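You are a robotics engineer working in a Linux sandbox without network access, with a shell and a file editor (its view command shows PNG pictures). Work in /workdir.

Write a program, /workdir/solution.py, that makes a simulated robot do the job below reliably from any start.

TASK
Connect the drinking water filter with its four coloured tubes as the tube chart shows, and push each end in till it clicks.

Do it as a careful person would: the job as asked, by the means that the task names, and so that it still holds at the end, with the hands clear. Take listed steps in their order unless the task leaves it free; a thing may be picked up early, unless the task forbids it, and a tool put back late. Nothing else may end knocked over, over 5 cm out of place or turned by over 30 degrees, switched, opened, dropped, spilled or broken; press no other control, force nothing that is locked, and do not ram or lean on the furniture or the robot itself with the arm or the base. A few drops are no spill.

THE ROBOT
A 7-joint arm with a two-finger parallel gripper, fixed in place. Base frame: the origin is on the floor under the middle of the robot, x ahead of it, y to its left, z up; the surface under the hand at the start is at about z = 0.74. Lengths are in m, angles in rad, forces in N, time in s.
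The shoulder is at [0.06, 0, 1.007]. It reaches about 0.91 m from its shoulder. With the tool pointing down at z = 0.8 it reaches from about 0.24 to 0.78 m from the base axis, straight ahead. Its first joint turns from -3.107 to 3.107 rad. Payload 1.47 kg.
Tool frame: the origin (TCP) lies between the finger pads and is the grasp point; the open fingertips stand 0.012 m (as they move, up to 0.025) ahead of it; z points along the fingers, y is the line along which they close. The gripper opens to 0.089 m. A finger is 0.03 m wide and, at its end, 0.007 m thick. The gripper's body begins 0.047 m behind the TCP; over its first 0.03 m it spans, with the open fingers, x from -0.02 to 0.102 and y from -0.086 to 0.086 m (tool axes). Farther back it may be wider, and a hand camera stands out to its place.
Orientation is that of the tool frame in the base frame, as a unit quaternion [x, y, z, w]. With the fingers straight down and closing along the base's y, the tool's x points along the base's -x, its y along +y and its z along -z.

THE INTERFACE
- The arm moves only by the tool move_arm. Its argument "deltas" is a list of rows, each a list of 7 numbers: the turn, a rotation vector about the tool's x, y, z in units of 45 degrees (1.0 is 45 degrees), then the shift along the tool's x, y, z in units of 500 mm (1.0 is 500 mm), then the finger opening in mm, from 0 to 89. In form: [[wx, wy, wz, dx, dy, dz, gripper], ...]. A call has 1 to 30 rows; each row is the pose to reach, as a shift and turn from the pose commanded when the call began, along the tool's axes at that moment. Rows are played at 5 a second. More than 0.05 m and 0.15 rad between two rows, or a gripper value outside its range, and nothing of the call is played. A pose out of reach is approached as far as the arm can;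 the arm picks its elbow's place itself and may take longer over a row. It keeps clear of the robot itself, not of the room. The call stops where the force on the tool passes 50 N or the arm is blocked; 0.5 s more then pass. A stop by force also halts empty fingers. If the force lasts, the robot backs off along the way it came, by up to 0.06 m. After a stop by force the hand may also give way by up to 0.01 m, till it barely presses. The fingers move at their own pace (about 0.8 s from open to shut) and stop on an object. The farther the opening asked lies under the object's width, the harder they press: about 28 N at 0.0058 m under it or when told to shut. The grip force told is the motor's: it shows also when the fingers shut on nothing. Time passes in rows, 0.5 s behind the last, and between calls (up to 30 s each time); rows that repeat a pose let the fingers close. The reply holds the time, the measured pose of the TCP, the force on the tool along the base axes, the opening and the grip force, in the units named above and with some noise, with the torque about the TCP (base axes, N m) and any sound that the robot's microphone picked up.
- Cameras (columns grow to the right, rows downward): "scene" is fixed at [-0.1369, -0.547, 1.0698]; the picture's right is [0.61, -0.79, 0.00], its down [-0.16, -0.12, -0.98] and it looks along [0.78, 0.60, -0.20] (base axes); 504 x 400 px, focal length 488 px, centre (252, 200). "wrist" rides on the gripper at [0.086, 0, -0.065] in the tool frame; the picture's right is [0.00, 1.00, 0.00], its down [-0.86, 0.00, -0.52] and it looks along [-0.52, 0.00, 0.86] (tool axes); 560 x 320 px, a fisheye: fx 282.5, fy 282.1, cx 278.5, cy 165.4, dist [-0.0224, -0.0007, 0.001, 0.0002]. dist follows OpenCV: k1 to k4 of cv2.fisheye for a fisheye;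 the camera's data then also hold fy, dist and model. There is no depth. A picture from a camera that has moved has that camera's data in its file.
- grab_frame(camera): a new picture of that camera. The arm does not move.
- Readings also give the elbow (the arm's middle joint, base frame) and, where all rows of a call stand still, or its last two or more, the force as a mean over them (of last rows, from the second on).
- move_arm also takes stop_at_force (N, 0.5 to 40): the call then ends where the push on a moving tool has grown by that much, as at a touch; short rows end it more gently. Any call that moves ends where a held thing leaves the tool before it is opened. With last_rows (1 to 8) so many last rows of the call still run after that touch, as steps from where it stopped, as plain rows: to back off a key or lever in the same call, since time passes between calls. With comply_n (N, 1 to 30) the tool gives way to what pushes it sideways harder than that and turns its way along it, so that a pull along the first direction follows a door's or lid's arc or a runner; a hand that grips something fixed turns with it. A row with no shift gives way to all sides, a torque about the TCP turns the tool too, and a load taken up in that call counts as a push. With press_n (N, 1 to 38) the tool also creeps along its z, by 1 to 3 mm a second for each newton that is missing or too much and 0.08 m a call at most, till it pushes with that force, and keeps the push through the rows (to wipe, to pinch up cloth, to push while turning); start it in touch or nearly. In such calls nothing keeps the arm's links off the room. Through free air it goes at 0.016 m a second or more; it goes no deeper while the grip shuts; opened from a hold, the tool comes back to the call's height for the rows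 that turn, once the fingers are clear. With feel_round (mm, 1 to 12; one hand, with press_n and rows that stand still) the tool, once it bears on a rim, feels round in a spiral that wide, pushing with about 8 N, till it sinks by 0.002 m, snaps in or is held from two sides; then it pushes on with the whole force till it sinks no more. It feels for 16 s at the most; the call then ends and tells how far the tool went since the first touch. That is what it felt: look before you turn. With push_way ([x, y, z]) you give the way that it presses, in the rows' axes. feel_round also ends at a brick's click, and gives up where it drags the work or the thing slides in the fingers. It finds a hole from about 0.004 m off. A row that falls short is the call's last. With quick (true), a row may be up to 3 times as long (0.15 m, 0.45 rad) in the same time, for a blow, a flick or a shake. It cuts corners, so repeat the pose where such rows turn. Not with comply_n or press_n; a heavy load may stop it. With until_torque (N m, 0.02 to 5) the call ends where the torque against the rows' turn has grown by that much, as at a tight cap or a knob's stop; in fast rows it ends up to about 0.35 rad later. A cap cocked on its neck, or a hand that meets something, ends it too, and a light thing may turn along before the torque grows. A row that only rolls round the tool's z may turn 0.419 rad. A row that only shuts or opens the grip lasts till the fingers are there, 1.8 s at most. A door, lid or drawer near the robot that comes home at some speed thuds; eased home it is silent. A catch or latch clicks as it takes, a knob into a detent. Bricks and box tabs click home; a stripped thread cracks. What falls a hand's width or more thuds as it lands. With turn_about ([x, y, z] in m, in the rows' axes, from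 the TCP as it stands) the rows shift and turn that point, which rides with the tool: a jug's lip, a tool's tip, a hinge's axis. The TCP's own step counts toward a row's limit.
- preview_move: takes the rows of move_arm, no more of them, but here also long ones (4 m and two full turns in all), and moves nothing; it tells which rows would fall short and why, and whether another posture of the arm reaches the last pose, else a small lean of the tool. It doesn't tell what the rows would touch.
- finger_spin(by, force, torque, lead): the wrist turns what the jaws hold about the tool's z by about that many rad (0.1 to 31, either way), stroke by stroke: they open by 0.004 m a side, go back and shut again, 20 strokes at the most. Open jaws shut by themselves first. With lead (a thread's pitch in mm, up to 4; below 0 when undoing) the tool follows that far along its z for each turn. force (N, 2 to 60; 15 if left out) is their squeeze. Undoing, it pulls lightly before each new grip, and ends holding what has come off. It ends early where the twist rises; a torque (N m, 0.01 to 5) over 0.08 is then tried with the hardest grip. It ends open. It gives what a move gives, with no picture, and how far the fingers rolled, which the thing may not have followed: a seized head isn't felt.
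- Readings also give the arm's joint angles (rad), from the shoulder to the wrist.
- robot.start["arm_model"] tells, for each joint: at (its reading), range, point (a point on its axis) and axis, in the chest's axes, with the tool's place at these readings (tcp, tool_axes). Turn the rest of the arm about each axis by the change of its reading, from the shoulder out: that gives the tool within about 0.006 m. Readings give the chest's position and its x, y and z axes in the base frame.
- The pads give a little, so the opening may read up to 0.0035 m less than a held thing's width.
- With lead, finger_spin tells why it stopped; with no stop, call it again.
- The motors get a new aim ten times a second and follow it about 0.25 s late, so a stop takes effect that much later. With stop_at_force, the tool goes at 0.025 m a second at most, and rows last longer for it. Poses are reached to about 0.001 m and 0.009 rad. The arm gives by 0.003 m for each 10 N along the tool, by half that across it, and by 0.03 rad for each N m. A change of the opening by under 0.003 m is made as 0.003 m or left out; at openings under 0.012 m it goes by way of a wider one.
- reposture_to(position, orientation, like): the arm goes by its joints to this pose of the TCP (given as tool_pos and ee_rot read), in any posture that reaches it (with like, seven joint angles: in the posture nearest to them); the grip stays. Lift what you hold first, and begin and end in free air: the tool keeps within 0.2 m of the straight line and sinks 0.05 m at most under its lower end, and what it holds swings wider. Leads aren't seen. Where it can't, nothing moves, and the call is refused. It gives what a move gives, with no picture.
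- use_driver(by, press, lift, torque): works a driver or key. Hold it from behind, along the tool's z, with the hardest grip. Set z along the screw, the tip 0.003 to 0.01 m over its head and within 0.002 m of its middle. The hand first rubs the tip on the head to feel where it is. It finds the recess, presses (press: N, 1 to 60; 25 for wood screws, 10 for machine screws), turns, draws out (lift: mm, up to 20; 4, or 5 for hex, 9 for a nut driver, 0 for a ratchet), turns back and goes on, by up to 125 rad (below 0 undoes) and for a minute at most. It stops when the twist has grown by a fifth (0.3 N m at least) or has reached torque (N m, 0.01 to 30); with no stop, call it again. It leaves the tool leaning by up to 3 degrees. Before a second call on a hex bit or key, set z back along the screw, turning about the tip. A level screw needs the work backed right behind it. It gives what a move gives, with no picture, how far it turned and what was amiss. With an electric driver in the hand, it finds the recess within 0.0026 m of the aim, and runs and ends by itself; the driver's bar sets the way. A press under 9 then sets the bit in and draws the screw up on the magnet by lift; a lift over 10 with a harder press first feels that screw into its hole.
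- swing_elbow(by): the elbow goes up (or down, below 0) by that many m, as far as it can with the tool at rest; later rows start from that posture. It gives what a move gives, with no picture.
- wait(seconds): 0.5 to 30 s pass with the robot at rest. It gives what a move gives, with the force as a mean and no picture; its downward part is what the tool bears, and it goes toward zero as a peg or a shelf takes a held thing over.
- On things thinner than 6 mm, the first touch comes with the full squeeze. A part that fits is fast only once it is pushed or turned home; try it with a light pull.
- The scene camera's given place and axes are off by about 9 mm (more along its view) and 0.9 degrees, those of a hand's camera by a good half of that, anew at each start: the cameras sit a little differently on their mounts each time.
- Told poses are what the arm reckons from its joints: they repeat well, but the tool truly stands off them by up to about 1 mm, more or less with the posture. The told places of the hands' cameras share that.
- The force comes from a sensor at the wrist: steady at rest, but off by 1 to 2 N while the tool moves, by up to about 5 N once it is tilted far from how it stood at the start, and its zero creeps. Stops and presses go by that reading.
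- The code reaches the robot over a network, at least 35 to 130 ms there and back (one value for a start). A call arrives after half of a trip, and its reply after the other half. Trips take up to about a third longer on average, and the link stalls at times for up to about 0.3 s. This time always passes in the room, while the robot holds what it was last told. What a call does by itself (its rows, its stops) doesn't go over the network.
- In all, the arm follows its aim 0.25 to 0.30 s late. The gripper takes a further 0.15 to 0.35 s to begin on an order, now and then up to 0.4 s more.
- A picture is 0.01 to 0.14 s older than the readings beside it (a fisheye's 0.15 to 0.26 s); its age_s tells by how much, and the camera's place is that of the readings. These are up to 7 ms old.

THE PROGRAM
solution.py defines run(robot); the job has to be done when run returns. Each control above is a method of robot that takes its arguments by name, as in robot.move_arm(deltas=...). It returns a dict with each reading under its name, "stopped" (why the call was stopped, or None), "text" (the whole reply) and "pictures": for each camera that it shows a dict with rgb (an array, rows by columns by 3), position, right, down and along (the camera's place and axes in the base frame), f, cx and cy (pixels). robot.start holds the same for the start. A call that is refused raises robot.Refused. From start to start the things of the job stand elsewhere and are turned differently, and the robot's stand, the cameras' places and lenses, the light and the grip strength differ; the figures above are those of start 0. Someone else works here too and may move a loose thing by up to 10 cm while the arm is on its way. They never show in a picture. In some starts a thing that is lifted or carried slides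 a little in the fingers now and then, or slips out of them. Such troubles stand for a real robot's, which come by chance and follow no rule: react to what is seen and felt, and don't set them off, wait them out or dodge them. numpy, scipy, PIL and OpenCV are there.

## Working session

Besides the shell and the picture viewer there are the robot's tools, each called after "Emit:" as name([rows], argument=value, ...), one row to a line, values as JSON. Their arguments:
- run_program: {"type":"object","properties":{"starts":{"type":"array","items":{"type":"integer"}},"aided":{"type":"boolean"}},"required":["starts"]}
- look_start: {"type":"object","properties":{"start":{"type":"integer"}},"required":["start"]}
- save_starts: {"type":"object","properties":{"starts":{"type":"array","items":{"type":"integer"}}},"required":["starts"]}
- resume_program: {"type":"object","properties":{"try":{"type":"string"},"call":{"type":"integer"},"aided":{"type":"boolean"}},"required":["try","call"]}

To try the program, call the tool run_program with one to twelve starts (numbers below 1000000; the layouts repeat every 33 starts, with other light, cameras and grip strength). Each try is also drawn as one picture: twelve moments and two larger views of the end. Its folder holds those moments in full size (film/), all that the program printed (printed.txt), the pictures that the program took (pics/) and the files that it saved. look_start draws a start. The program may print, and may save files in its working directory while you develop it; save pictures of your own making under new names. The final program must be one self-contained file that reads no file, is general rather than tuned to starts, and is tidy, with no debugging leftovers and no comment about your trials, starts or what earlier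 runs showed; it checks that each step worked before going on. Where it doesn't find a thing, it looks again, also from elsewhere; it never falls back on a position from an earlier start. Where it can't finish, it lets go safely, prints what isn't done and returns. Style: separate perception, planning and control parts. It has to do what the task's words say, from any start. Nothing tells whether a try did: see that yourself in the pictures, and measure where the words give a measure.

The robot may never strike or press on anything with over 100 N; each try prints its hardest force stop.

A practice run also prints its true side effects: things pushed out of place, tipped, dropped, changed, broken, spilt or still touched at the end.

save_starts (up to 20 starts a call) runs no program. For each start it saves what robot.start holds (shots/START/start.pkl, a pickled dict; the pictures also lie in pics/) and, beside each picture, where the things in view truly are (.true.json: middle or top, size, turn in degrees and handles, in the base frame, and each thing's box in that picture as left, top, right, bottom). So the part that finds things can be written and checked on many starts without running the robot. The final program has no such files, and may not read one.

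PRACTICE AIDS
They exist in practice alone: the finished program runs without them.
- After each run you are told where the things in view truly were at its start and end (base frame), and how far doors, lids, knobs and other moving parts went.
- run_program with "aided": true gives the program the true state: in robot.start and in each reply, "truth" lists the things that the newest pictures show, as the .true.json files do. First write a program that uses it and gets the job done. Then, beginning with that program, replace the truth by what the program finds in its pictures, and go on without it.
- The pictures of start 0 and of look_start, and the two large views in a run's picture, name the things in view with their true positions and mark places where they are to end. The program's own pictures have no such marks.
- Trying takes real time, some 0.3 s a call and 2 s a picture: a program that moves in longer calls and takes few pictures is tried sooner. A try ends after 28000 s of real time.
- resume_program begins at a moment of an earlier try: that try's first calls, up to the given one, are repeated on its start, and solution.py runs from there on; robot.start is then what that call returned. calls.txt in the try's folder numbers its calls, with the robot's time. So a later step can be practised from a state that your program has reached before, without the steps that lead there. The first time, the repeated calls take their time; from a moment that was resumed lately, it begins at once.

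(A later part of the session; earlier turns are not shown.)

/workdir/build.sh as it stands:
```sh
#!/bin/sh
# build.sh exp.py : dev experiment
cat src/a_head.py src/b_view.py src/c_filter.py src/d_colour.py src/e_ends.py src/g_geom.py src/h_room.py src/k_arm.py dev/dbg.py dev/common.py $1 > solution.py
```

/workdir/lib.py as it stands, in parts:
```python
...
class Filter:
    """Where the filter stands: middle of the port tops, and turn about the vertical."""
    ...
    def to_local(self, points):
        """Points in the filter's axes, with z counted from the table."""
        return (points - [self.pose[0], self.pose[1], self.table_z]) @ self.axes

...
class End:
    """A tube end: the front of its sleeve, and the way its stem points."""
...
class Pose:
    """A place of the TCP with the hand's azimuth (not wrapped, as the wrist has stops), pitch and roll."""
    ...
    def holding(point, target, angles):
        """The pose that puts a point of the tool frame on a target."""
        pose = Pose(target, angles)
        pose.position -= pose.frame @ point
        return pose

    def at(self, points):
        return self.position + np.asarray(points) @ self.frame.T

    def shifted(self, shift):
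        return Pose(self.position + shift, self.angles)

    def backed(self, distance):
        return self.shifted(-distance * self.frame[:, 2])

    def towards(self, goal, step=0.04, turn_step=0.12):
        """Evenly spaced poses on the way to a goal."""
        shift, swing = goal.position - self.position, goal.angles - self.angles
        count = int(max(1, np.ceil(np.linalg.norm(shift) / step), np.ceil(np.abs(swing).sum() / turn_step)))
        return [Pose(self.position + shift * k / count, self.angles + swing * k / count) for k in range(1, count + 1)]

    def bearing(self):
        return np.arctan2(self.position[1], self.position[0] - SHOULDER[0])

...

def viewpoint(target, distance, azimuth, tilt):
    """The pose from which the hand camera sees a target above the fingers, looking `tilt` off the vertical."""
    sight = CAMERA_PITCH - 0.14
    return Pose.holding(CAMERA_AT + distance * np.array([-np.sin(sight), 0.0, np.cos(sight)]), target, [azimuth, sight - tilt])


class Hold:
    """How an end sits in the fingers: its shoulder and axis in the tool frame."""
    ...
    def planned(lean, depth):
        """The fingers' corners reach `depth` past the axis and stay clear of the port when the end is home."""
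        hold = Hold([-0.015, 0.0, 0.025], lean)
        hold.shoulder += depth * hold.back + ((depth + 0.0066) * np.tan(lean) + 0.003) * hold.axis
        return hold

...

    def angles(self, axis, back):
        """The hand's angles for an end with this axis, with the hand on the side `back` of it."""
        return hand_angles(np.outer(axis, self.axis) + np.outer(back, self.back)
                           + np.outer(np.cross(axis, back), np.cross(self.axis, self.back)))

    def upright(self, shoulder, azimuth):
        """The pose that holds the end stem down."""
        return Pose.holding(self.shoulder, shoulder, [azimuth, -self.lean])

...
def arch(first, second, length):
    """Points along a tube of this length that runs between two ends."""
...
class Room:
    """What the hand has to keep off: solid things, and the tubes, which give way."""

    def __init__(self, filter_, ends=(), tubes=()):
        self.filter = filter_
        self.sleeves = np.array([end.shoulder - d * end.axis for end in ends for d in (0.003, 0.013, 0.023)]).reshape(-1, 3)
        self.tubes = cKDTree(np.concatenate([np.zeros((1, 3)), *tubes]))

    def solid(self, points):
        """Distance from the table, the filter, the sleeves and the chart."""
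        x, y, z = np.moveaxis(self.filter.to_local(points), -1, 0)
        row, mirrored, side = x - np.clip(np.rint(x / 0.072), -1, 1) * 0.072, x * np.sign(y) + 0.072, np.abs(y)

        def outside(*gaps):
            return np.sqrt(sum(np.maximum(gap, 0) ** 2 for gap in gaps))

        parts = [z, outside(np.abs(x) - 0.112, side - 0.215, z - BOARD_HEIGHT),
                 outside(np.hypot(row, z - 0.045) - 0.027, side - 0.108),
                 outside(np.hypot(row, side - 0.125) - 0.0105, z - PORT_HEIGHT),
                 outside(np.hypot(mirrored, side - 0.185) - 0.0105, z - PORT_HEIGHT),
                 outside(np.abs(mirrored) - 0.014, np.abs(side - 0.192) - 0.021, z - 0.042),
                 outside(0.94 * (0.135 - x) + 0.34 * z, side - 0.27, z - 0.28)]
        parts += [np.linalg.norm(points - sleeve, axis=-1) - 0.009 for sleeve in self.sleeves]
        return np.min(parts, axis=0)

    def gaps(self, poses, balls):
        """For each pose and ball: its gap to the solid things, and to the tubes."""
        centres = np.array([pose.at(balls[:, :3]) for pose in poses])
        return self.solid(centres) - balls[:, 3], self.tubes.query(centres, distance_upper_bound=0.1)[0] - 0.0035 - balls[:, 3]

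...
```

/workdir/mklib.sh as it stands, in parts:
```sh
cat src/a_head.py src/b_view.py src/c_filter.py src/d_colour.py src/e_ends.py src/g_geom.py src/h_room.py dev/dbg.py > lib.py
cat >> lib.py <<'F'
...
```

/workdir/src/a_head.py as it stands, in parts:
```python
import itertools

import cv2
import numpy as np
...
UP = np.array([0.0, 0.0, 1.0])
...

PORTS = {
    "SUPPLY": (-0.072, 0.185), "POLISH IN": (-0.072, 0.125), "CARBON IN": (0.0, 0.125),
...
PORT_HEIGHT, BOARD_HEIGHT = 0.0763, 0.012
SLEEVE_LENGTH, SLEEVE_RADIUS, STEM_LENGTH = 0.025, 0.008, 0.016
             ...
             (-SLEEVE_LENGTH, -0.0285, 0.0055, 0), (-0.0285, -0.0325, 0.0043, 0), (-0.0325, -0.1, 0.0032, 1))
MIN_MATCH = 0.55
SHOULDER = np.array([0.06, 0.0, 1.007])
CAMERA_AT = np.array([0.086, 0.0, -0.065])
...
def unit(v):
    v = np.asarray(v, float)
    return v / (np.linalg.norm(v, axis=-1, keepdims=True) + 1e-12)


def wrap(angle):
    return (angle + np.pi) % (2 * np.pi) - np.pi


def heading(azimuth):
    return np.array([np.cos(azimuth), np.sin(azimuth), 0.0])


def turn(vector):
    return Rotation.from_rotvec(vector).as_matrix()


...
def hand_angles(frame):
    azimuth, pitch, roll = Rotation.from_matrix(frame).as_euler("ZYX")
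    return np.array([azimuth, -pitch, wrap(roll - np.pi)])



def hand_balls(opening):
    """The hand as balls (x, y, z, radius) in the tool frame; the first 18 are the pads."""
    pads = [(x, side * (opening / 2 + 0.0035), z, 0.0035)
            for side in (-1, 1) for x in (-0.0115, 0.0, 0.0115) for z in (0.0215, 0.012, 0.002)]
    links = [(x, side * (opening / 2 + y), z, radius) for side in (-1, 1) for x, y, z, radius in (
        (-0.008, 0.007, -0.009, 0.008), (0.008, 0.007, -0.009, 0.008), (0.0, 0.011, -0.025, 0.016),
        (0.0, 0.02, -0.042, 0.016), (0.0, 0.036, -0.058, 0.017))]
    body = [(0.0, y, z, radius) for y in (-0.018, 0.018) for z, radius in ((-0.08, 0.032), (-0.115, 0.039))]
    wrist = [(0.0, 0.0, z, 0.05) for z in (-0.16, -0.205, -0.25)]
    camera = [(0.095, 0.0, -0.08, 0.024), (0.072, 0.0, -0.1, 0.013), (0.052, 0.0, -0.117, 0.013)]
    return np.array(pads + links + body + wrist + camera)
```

View /workdir/viz/a.png

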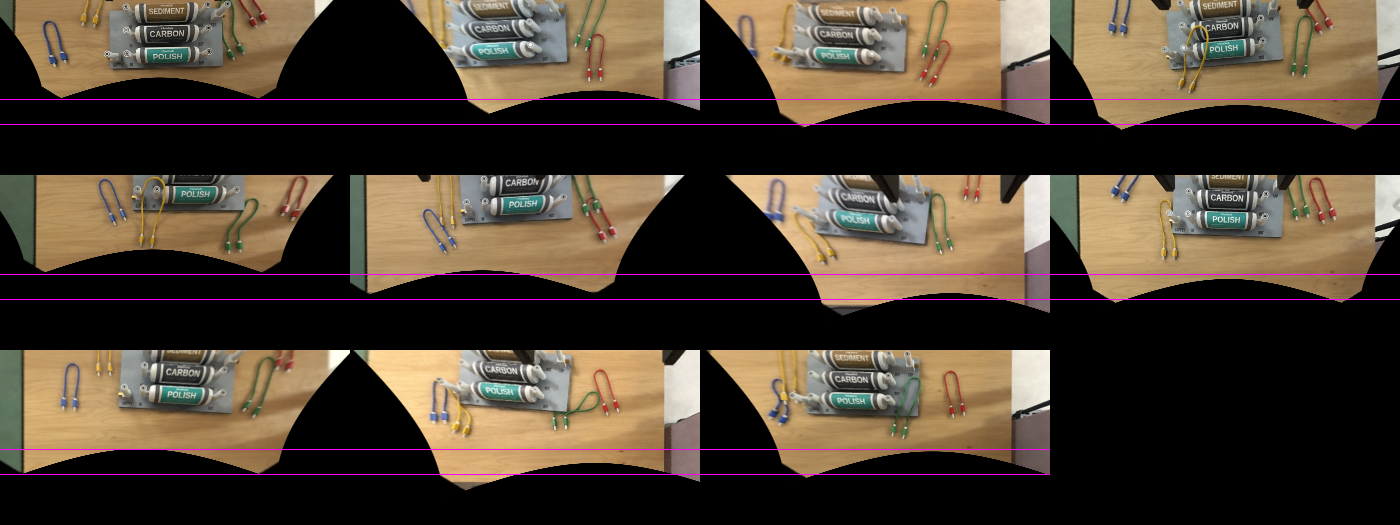

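```bash
cd /workdir && python3 - <<'E'
p='src/a_head.py'; s=open(p).read()
s=s.replace("import itertools\n","import itertools\nfrom collections import namedtuple\n")
s=s.replace("PORTS = {",'''# The tube chart. `aside` and `drop` tell where the free end hangs when the other is held stem down.
Tube = namedtuple("Tube", "colour ports length aside drop")
TUBES = (Tube("yellow", ("SEDIMENT OUT", "CARBON IN"), 0.38, 0.068, 0.137),
         Tube("green", ("CARBON OUT", "POLISH IN"), 0.38, 0.068, 0.137),
         Tube("red", ("SUPPLY", "SEDIMENT IN"), 0.28, 0.034, 0.021),
         Tube("blue", ("POLISH OUT", "TAP"), 0.28, 0.034, 0.021))

PORTS = {''')
s=s.replace("MIN_MATCH = 0.55\n","LYING_HEIGHT = 0.0074\nMIN_MATCH = 0.55\nOPENING = 0.031\nCARRY_Z = 1.06\nSTRETCH = (0.25, 0.632)\nMAX_TWIST = np.radians(170)\n")
s=s.replace("def turn(vector):",'''def azimuth_of(vector):
    return np.arctan2(vector[1], vector[0])


def turn(vector):''')
open(p,'w').write(s)
p='src/g_geom.py'; s=open(p).read()
s=s.replace('''

def viewpoint(''','''
    def strain(self):
        """0 for a pose that is easily reached, up to 1 at the arm's limits, infinite beyond."""
        stretch, twist = self.stretch(), abs(self.angles[0] - self.bearing())
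        if not STRETCH[0] <= stretch <= STRETCH[1] or twist > MAX_TWIST + 0.02:
            return np.inf
        return max(0.0, (stretch - 0.58) / 0.05, (twist - 2.6) / 0.5)

    def unwound(self):
        """The same pose, with its azimuth within the wrist's stops."""
        twist = np.clip(wrap(self.angles[0] - self.bearing()), -MAX_TWIST, MAX_TWIST)
        return Pose(self.position, [self.bearing() + twist, *self.angles[1:]])

    def in_reach(self):
        """The nearest pose towards or away from the shoulder that the arm reaches."""
        pose = self
        for _ in range(6):
            excess = pose.stretch() - np.clip(pose.stretch(), *STRETCH)
            if excess:
                pose = pose.shifted(-1.1 * excess * heading(pose.bearing()))
        return pose


def viewpoint(''')
s=s.replace("        return np.arctan2(self.position[1], self.position[0] - SHOULDER[0])","        return azimuth_of(self.position - SHOULDER)")
s=s.replace('''    def angles(self, axis, back):
        """The hand's angles for an end with this axis, with the hand on the side `back` of it."""
        return hand_angles(np.outer(axis, self.axis) + np.outer(back, self.back)
                           + np.outer(np.cross(axis, back), np.cross(self.axis, self.back)))
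''','''    def on(self, end, side):
        """The pose that holds an end so, with the hand towards `side` of it."""
        back = unit(side - end.axis * (side @ end.axis))
        frame = (np.outer(end.axis, self.axis) + np.outer(back, self.back)
                 + np.outer(np.cross(end.axis, back), np.cross(self.axis, self.back)))
        angles = Pose(end.shoulder - frame @ self.shoulder, hand_angles(frame)).unwound().angles
        return Pose.holding(self.shoulder - self.axis * SLEEVE_LENGTH / 2, end.middle, angles)
''')
open(p,'w').write(s)
p='src/h_room.py'; s=open(p).read()
s=s.replace('''    def __init__(self, filter_, ends=(), tubes=()):
        self.filter = filter_
''','''    def __init__(self, filter_, ends=(), tubes=()):
        self.filter, self.ends, self.tube_points = filter_, list(ends), list(tubes)
''')
s=s.replace('''    def solid(self''','''    def adding(self, ends=(), tubes=()):
        return Room(self.filter, self.ends + list(ends), self.tube_points + list(tubes))

    def floor(self, point):
        """The height of the board or the table under a point."""
        x, y, _ = np.abs(self.filter.to_local(point))
        return self.filter.table_z + (BOARD_HEIGHT if x < 0.112 and y < 0.215 else 0.0)

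    def solid(self''')
s=s[:s.index('    def gaps')]+'''    def gaps(self, poses):
        """For each pose and each ball of the hand: the gap to the solid things, and to the tubes."""
        balls = hand_balls(OPENING)
        centres = np.array([pose.at(balls[:, :3]) for pose in poses])
        return self.solid(centres) - balls[:, 3], self.tubes.query(centres, distance_upper_bound=0.1)[0] - 0.0035 - balls[:, 3]

    def tightness(self, poses, pad_gap=0.002):
        """For each pose: 0 with room all round the hand, more where it is tight, infinite where it collides."""
        solid, soft = self.gaps(poses)
        pads, rest = solid[:, :PADS].min(1), solid[:, PADS:].min(1)
        cost = (2 * np.clip(1 - rest / 0.015, 0, 1) ** 2 + np.clip(1 - soft.min(1) / 0.012, 0, 2)
                + 4 * np.clip(-soft[:, :PADS].min(1) / 0.002, 0, 1))
        return np.where((pads < pad_gap) | (rest < 0.003), np.inf, cost + 0.7 * np.clip(1 - (pads - pad_gap) / 0.006, 0, 1))

'''
open(p,'w').write(s)
p='src/a_head.py'; s=open(p).read()
s=s.replace("the first 18 are the pads","the pads come first, then the links").replace("OPENING = 0.031\n","OPENING = 0.031\nPADS, FINGERS = 18, 28\n")
open(p,'w').write(s)
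E
cat > src/i_plan.py <<'E'

Grasp = namedtuple("Grasp", "cost end hold side pose approach")
AZIMUTHS = np.radians(np.arange(-225, 226, 7.5))


def plan_route(start, goal, room, lowest=0.0):
    """Poses that lead to a goal: the shortest of the direct and the raised ways that keeps off everything."""
    solid, soft = room.gaps([start, goal])
    solid_margin, soft_margin = np.minimum(solid.min(0) - 0.001, 0.03), np.minimum(soft.min(0) - 0.001, 0.025)
    best_cost, best = np.inf, None
    for height in np.maximum([0.0, 0.85, 0.9, 0.95, 1.0, 1.05, 1.1], lowest):
        raised = [pose.shifted(UP * max(height - pose.position[2], 0)) for pose in (start, goal)]
        path = [pose.in_reach() for pose in start.towards(raised[0]) + raised[0].towards(raised[1]) + raised[1].towards(goal)]
        path = [pose for pose, before in zip(path, [start] + path) if not pose.same_as(before)]
        solid, soft = room.gaps(path + [goal])
        cost = len(path) + 5000 * max((solid_margin - solid).max(), 0) + 800 * max((soft_margin - soft).max(), 0)
        if cost < best_cost:
            best_cost, best = cost, path + [goal]
    return best


def plan_views(target, start, room, distance, tilt, avoid=()):
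    """Two poses that see a target from different ways, `tilt` off the vertical if they can."""
    poses = [viewpoint(target, distance, azimuth, t) for azimuth in AZIMUTHS[::2] for t in np.radians([-10, 5, 20, 35, 50, 62])]
    poses = [pose for pose in poses if pose.strain() < 0.9]
    if len(poses) < 2:
        return []
    sights = np.array([unit(pose.at(CAMERA_AT) - target) for pose in poses])
    lines = target + sights[:, None] * np.linspace(0.02, distance, 20)[:, None]
    solid, soft = (gaps.min(1) for gaps in room.gaps(poses))
    cost = (3 * np.clip(1 - room.solid(lines).min(1) / 0.012, 0, 1) + 3 * np.clip(1 - soft / 0.025, 0, 2)
            + np.where(solid < 0.012, np.inf, 0) + 2 * (np.arccos(sights[:, 2]) - tilt) ** 2)
    for sight in avoid:
        cost += 2 * np.clip((sights @ sight - 0.85) / 0.15, 0, 1)
    angles = np.array([pose.angles for pose in poses])
    parallax = np.arccos(np.clip(sights @ sights.T, -1, 1))
    total = (cost + 0.15 * np.abs(angles - start.angles).sum(1))[:, None] + cost + 6 * np.clip(0.75 - parallax, 0, 1)
    total += 0.3 * np.abs(angles[:, None] - angles).sum(-1)
    first, second = np.unravel_index(total.argmin(), total.shape)
    return [poses[first], poses[second]] if np.isfinite(total.min()) else []


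def grasps_of(end, room, leans, steps=36):
    """All ways to take an end that the hand has room and reach for; `leans` maps degrees to a cost."""
    top = unit(np.cross(np.cross(end.axis, UP + [1e-4, 0, 0]), end.axis))
    sides = [turn(end.axis * angle) @ top for angle in np.arange(steps) * 2 * np.pi / steps]
    options = []
    for (lean, lean_cost), (depth, depth_cost) in itertools.product(leans.items(), ((0.0064, 0.4), (0.009, 0.0))):
        hold = Hold.planned(np.radians(lean), depth)
        for side in sides:
            pose = hold.on(end, side)
            approach = unit(UP * (1 - abs(end.axis[2])) - pose.frame[:, 2] * abs(end.axis[2]))
            cost = lean_cost + depth_cost + max(pose.strain(), pose.shifted(approach * APPROACH).strain())
            if np.isfinite(cost) and pose.frame[2, 2] < -0.45:
                options.append(Grasp(cost + abs(pose.angles[2]), end, hold, side, pose, approach))
    if not options:
        return []
    poses = [option.pose.shifted(option.approach * d) for option in options for d in (0.0, 0.018, APPROACH)]
    tight = room.tightness(poses).reshape(-1, 3).max(1)
    return sorted((option._replace(cost=option.cost + t) for option, t in zip(options, tight) if np.isfinite(t)),
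                  key=lambda option: option.cost)


def insertion_costs(hold, top, room):
    """For each of AZIMUTHS: how hard it is to push a held end into the port at `top` from there and to leave."""
    poses = [hold.upright(top, azimuth) for azimuth in AZIMUTHS]
    away = [pose.backed(0.06) for pose in poses]
    strain = [max(pose.strain(), other.strain(), pose.shifted(UP * 0.04).strain()) for pose, other in zip(poses, away)]
    return strain + np.maximum(room.tightness(poses, -0.004), room.tightness(away))


def swings(grasp, plug, top, costs):
    """The best way to bring a second end over to a port: its cost, the turn round the plug, the hand's last azimuth.

    The tube has to lead away from the hand all the way, or it winds round it, and should twist little.
    """
    def winding(angle):
        return np.clip((np.abs(angle - np.pi) - 1.6) / 0.5, 0, None) ** 2

    begin = azimuth_of(grasp.end.middle - plug.middle)
    short_way = wrap(azimuth_of(top - plug.shoulder) - begin)
    rounds = np.array([short_way, short_way - np.sign(short_way) * 2 * np.pi])[:, None]
    hand_turn = AZIMUTHS - grasp.pose.angles[0]
    lead = (begin + np.pi - grasp.pose.angles[0]) % (2 * np.pi)
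    total = (costs + winding(lead) + winding(lead + rounds - hand_turn) + 0.1 * (2 * rounds - hand_turn) ** 2
             + 0.15 * np.abs(hand_turn) + 0.2 * np.abs(rounds))
    way, last = np.unravel_index(total.argmin(), total.shape)
    return total[way, last], rounds[way, 0], AZIMUTHS[last]


def plan_second(tube, end, plug, top, room, leans=AIR_LEANS, steps=36, known=None):
    """The best grasp of a half-connected tube's free end with its swing, as (cost, grasp, turn, azimuth), or None."""
    known = {} if known is None else known
    plans = []
    for grasp in grasps_of(end, room.adding(tubes=[arch(plug, end, tube.length)]), leans, steps):
        key = tuple(grasp.hold.shoulder)
        if key not in known:
            known[key] = insertion_costs(grasp.hold, top, room)
        cost, around, azimuth = swings(grasp, plug, top, known[key])
        plans.append((grasp.cost + cost, grasp, around, azimuth))
    return min((plan for plan in plans if np.isfinite(plan[0])), key=lambda plan: plan[0], default=None)


def swing_path(hold, start, plug, top, around, azimuth, height):
    """Poses that take a second end round its plug and over to a port, keeping the tube off the hand."""
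    begin = hold.end(start).middle - plug.shoulder
    radius, span = max(np.linalg.norm(begin[:2]), 0.055), np.linalg.norm(top - plug.shoulder)
    arc = np.sign(around) * max(abs(around) - 0.8 * np.arccos(min(radius / span, 1)), 0)
    points = [radius * heading(azimuth_of(begin) + angle) for angle in np.linspace(0, arc, 2 + int(abs(arc) / 0.2))]
    points = np.concatenate([points, np.linspace(points[-1], top - plug.shoulder, 13)[1:]])
    progress = np.cumsum([0, *np.linalg.norm(np.diff(points, axis=0), axis=1)])
    turned = np.unwrap(np.arctan2(points[:, 1], points[:, 0]))
    turned -= turned[0]
    azimuths = start.angles[0] + turned + (azimuth - start.angles[0] - turned[-1]) * progress / progress[-1]
    azimuths = np.clip(azimuths, *sorted((start.angles[0], azimuth)))
    poses = []
    for point, angle in zip(plug.shoulder + points + UP * height, azimuths):
        beyond = max(np.cos(angle - azimuth_of(point - SHOULDER)), 0)
        poses.append(Pose.holding(hold.shoulder, point, [angle, -hold.lean + beyond * (hold.lean + 0.1)]).in_reach())
    return poses


def hanging_end(tube, top, azimuth, room):
    """Where the free end of a tube comes to rest when the other is plugged in and it hangs towards an azimuth."""
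    shoulder = top + tube.aside * heading(azimuth) - UP * tube.drop
    shoulder[2] = max(shoulder[2], room.floor(shoulder) + STEM_LENGTH)
    return End(shoulder, -UP - 0.25 * heading(azimuth))


def hanging_azimuth(hand_azimuth, side):
    """A free end hangs on the tool's +y or -y side, a little away from the hand."""
    return hand_azimuth - side * np.radians(103)


class FirstPlanner:
    """Chooses the port and the hand's azimuth for a tube's first end, so that its second end is easy to fetch."""

    def __init__(self, tube, room):
        self.tube, self.room, self.later = tube, room, {}
        self.ways = np.radians(np.arange(0, 360, 15))
        for port, other in (tube.ports, tube.ports[::-1]):
            plug, known = End(room.filter.port(port), -UP), {}
            costs = np.array([self._second_cost(plug, way, room.filter.port(other), known) for way in self.ways])
            self.later[port] = 0.5 * costs + 0.25 * (np.roll(costs, 1) + np.roll(costs, -1))

    def _second_cost(self, plug, way, top, known):
        end = hanging_end(self.tube, plug.shoulder, way, self.room)
        gap = self.room.solid(end.middle + np.array([[0, 0, 0.012], [0, 0, 0.04]])).min() - SLEEVE_RADIUS
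        if gap < 0.004:
            return 30.0
        plan = plan_second(self.tube, end, plug, top, self.room.adding([plug]), {32: 0.0}, 18, known)
        return 20.0 if plan is None else min(plan[0], 20.0) + 2 * max(1 - gap / 0.02, 0)

    def best(self, hold, side):
        """(cost, port, azimuth) for a held end whose tube hangs to this side."""
        plans = []
        for port, later in self.later.items():
            costs = (insertion_costs(hold, self.room.filter.port(port), self.room)
                     + np.interp(hanging_azimuth(AZIMUTHS, side), self.ways, later, period=2 * np.pi))
            plans.append((costs.min(), port, AZIMUTHS[costs.argmin()]))
        return min(plans)


def plan_lay_down(hold, start, room):
    """Where to lay a held tube in front of the filter, its stems across the robot's way: first and last shoulder."""
    plans = []
    for x, y, way in itertools.product((0.29, 0.32), np.arange(-0.2, 0.21, 0.05), (-1, 1)):
        last = np.array([x, y, room.filter.table_z + LYING_HEIGHT])
        bed = last + np.array([(dx, way * dy, 0) for dx in (-0.06, 0, 0.06) for dy in np.arange(-0.26, 0.08, 0.02)])
        gap = min(room.tubes.query(bed)[0].min(), room.solid(bed + UP * 0.04).min() + 0.01, 0.05)
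        first = last - [0, way * 0.2, 0]
        plans.append((-100 * gap + np.linalg.norm((first - start.position)[:2]) + 2 * abs(y) - 5 * x, first, last))
    return min(plans, key=lambda plan: plan[0])[1:]

E
python3 - <<'E'
p='/workdir/src/g_geom.py'; s=open(p).read()
s=s.replace('''    def towards(''','''    def same_as(self, other):
        return np.allclose(self.position, other.position) and np.allclose(self.angles, other.angles)

    def towards(''')
open(p,'w').write(s)
p='/workdir/src/a_head.py'; s=open(p).read()
s=s.replace("OPENING = 0.031\n","OPENING, APPROACH = 0.031, 0.04\n# Angles between a held end and the fingers, in degrees, with what each costs.\nAIR_LEANS = {25: 0.4, 32: 0.0, 39: 0.2, 45: 0.4, 52: 1.2}\nTABLE_LEANS = {32: 0.3, 39: 0.0, 45: 0.2, 53: 1.2}\nMOVING_LEANS = {45: 0.6, 65: 0.3, 85: 0.0, 105: 0.3}\n")
open(p,'w').write(s)
E
sed -i 's#src/h_room.py#src/h_room.py src/i_plan.py#' mklib.sh build.sh; sh mklib.sh
cat > t13.py <<'E'
from lib import *
import time
d=np.degrees
for pose in([0.5483,0.0055,0.8161,0.03],[0.68,-0.05,0.8161,0.0],[0.63,0.11,0.8161,0.0]):
    F=Filter(pose); room=Room(F); print('filter',pose)
    for tube in TUBES:
        t=time.time(); fp=FirstPlanner(tube,room); t=time.time()-t
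        for side in(1,-1):
          for lean in (45,):
            c,port,az=fp.best(Hold.planned(np.radians(lean),0.0064),side)
            plug=End(F.port(port),-UP); other=F.port([p for p in tube.ports if p!=port][0]); u=hanging_azimuth(az,side)
            pl=plan_second(tube,hanging_end(tube,plug.shoulder,u,room),plug,other,room.adding([plug]))
            s='none' if pl is None else 'c2 %.1f lean %.0f psi1 %.0f round %.0f psi2 %.0f twist %.0f gam2 %.0f'%(pl[0],d(pl[1].hold.lean),d(pl[1].pose.angles[0]),d(pl[2]),d(pl[3]),d(2*pl[2]-pl[3]+pl[1].pose.angles[0]),d(u+pl[2]+np.pi-pl[3])%360)
            print('  %6s %2d %d cost %.1f %-12s psi0 %4.0f u %4.0f |'%(tube.colour,side,lean,c,port,d(az),d(wrap(u))),s,'%.1fs'%t)
        a,b=(End(F.port(p),-UP) for p in tube.ports); room=room.adding([a,b],[arch(a,b,tube.length)])
E
python3 t13.py
```

```text
filter [0.5483, 0.0055, 0.8161, 0.03]
  yellow  1 45 cost 1.4 CARBON IN    psi0  158 u   54 | c2 1.3 lean 32 psi1 123 round -127 psi2 -90 twist -40 gam2 198 0.3s
  yellow -1 45 cost 2.7 CARBON IN    psi0  -38 u   66 | c2 1.4 lean 32 psi1 113 round -138 psi2 -120 twist -43 gam2 228 0.3s
   green  1 45 cost 3.4 POLISH IN    psi0 -112 u  144 | c2 2.5 lean 25 psi1 145 round -217 psi2 -158 twist -131 gam2 265 0.3s
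   green -1 45 cost 3.4 POLISH IN    psi0   68 u  170 | c2 3.3 lean 32 psi1 112 round -243 psi2 -165 twist -208 gam2 273 0.3s
     red  1 45 cost 1.2 SUPPLY       psi0  158 u   54 | c2 1.0 lean 32 psi1 102 round -75 psi2 -60 twist 11 gam2 219 0.7s
     red -1 45 cost 3.0 SUPPLY       psi0   75 u  178 | c2 2.7 lean 32 psi1 142 round -199 psi2 -60 twist -196 gam2 219 0.7s
    blue  1 45 cost 1.1 TAP          psi0 -105 u  152 | c2 0.7 lean 32 psi1 -129 round 7 psi2 -128 twist 13 gam2 107 0.7s
    blue -1 45 cost 0.6 POLISH OUT   psi0 -142 u  -39 | c2 0.4 lean 32 psi1 -98 round 19 psi2 -105 twist 44 gam2 264 0.7s
filter [0.68, -0.05, 0.8161, 0.0]
  yellow  1 45 cost 1.7 CARBON IN    psi0  158 u   54 | c2 1.5 lean 32 psi1 144 round -128 psi2 -135 twist 22 gam2 241 0.2s
  yellow -1 45 cost 12.0 SEDIMENT OUT psi0  105 u -152 | c2 1.9 lean 32 psi1 -105 round -102 psi2 -150 twist -159 gam2 76 0.2s
   green  1 45 cost 2.9 POLISH IN    psi0 -112 u  144 | c2 2.5 lean 25 psi1 156 round -218 psi2 -165 twist -116 gam2 271 0.3s
   green -1 45 cost 2.0 POLISH IN    psi0   90 u -167 | c2 1.8 lean 32 psi1 -109 round 93 psi2 -112 twist 190 gam2 219 0.3s
     red  1 45 cost 3.7 SUPPLY       psi0  165 u   62 | c2 3.3 lean 32 psi1 120 round -85 psi2 -112 twist 64 gam2 270 0.6s
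     red -1 45 cost 3.9 SUPPLY       psi0  105 u -152 | c2 3.6 lean 32 psi1 -128 round 129 psi2 105 twist 26 gam2 52 0.6s
    blue  1 45 cost 5.4 POLISH OUT   psi0  -90 u  167 | c2 3.7 lean 39 psi1 141 round -190 psi2 -135 twist -103 gam2 292 0.6s
    blue -1 45 cost 2.1 POLISH OUT   psi0 -165 u  -62 | c2 1.9 lean 39 psi1 -134 round 39 psi2 -135 twist 80 gam2 292 0.6s
filter [0.63, 0.11, 0.8161, 0.0]
  yellow  1 45 cost 1.8 CARBON IN    psi0  172 u   70 | c2 1.5 lean 32 psi1 159 round -143 psi2 -105 twist -23 gam2 211 0.2s
  yellow -1 45 cost 12.3 SEDIMENT OUT psi0  105 u -152 | c2 2.4 lean 32 psi1 -73 round -102 psi2 -142 twist -134 gam2 69 0.2s
   green  1 45 cost 2.5 POLISH IN    psi0 -112 u  144 | c2 2.5 lean 25 psi1 179 round -218 psi2 -150 twist -108 gam2 256 0.3s
   green -1 45 cost 2.0 POLISH IN    psi0  105 u -152 | c2 1.5 lean 25 psi1 -106 round 78 psi2 -75 twist 125 gam2 181 0.3s
     red  1 45 cost 3.2 SUPPLY       psi0  180 u   77 | c2 2.8 lean 39 psi1 149 round -100 psi2 -75 twist 24 gam2 232 0.6s
     red -1 45 cost 4.6 SUPPLY       psi0  112 u -144 | c2 3.5 lean 39 psi1 -119 round 122 psi2 -75 twist 200 gam2 232 0.6s
    blue  1 45 cost 1.2 TAP          psi0 -105 u  152 | c2 0.7 lean 32 psi1 -129 round 5 psi2 -128 twist 9 gam2 105 0.6s
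    blue -1 45 cost 0.6 POLISH OUT   psi0 -150 u  -47 | c2 0.4 lean 32 psi1 -105 round 24 psi2 -105 twist 48 gam2 262 0.6s
```

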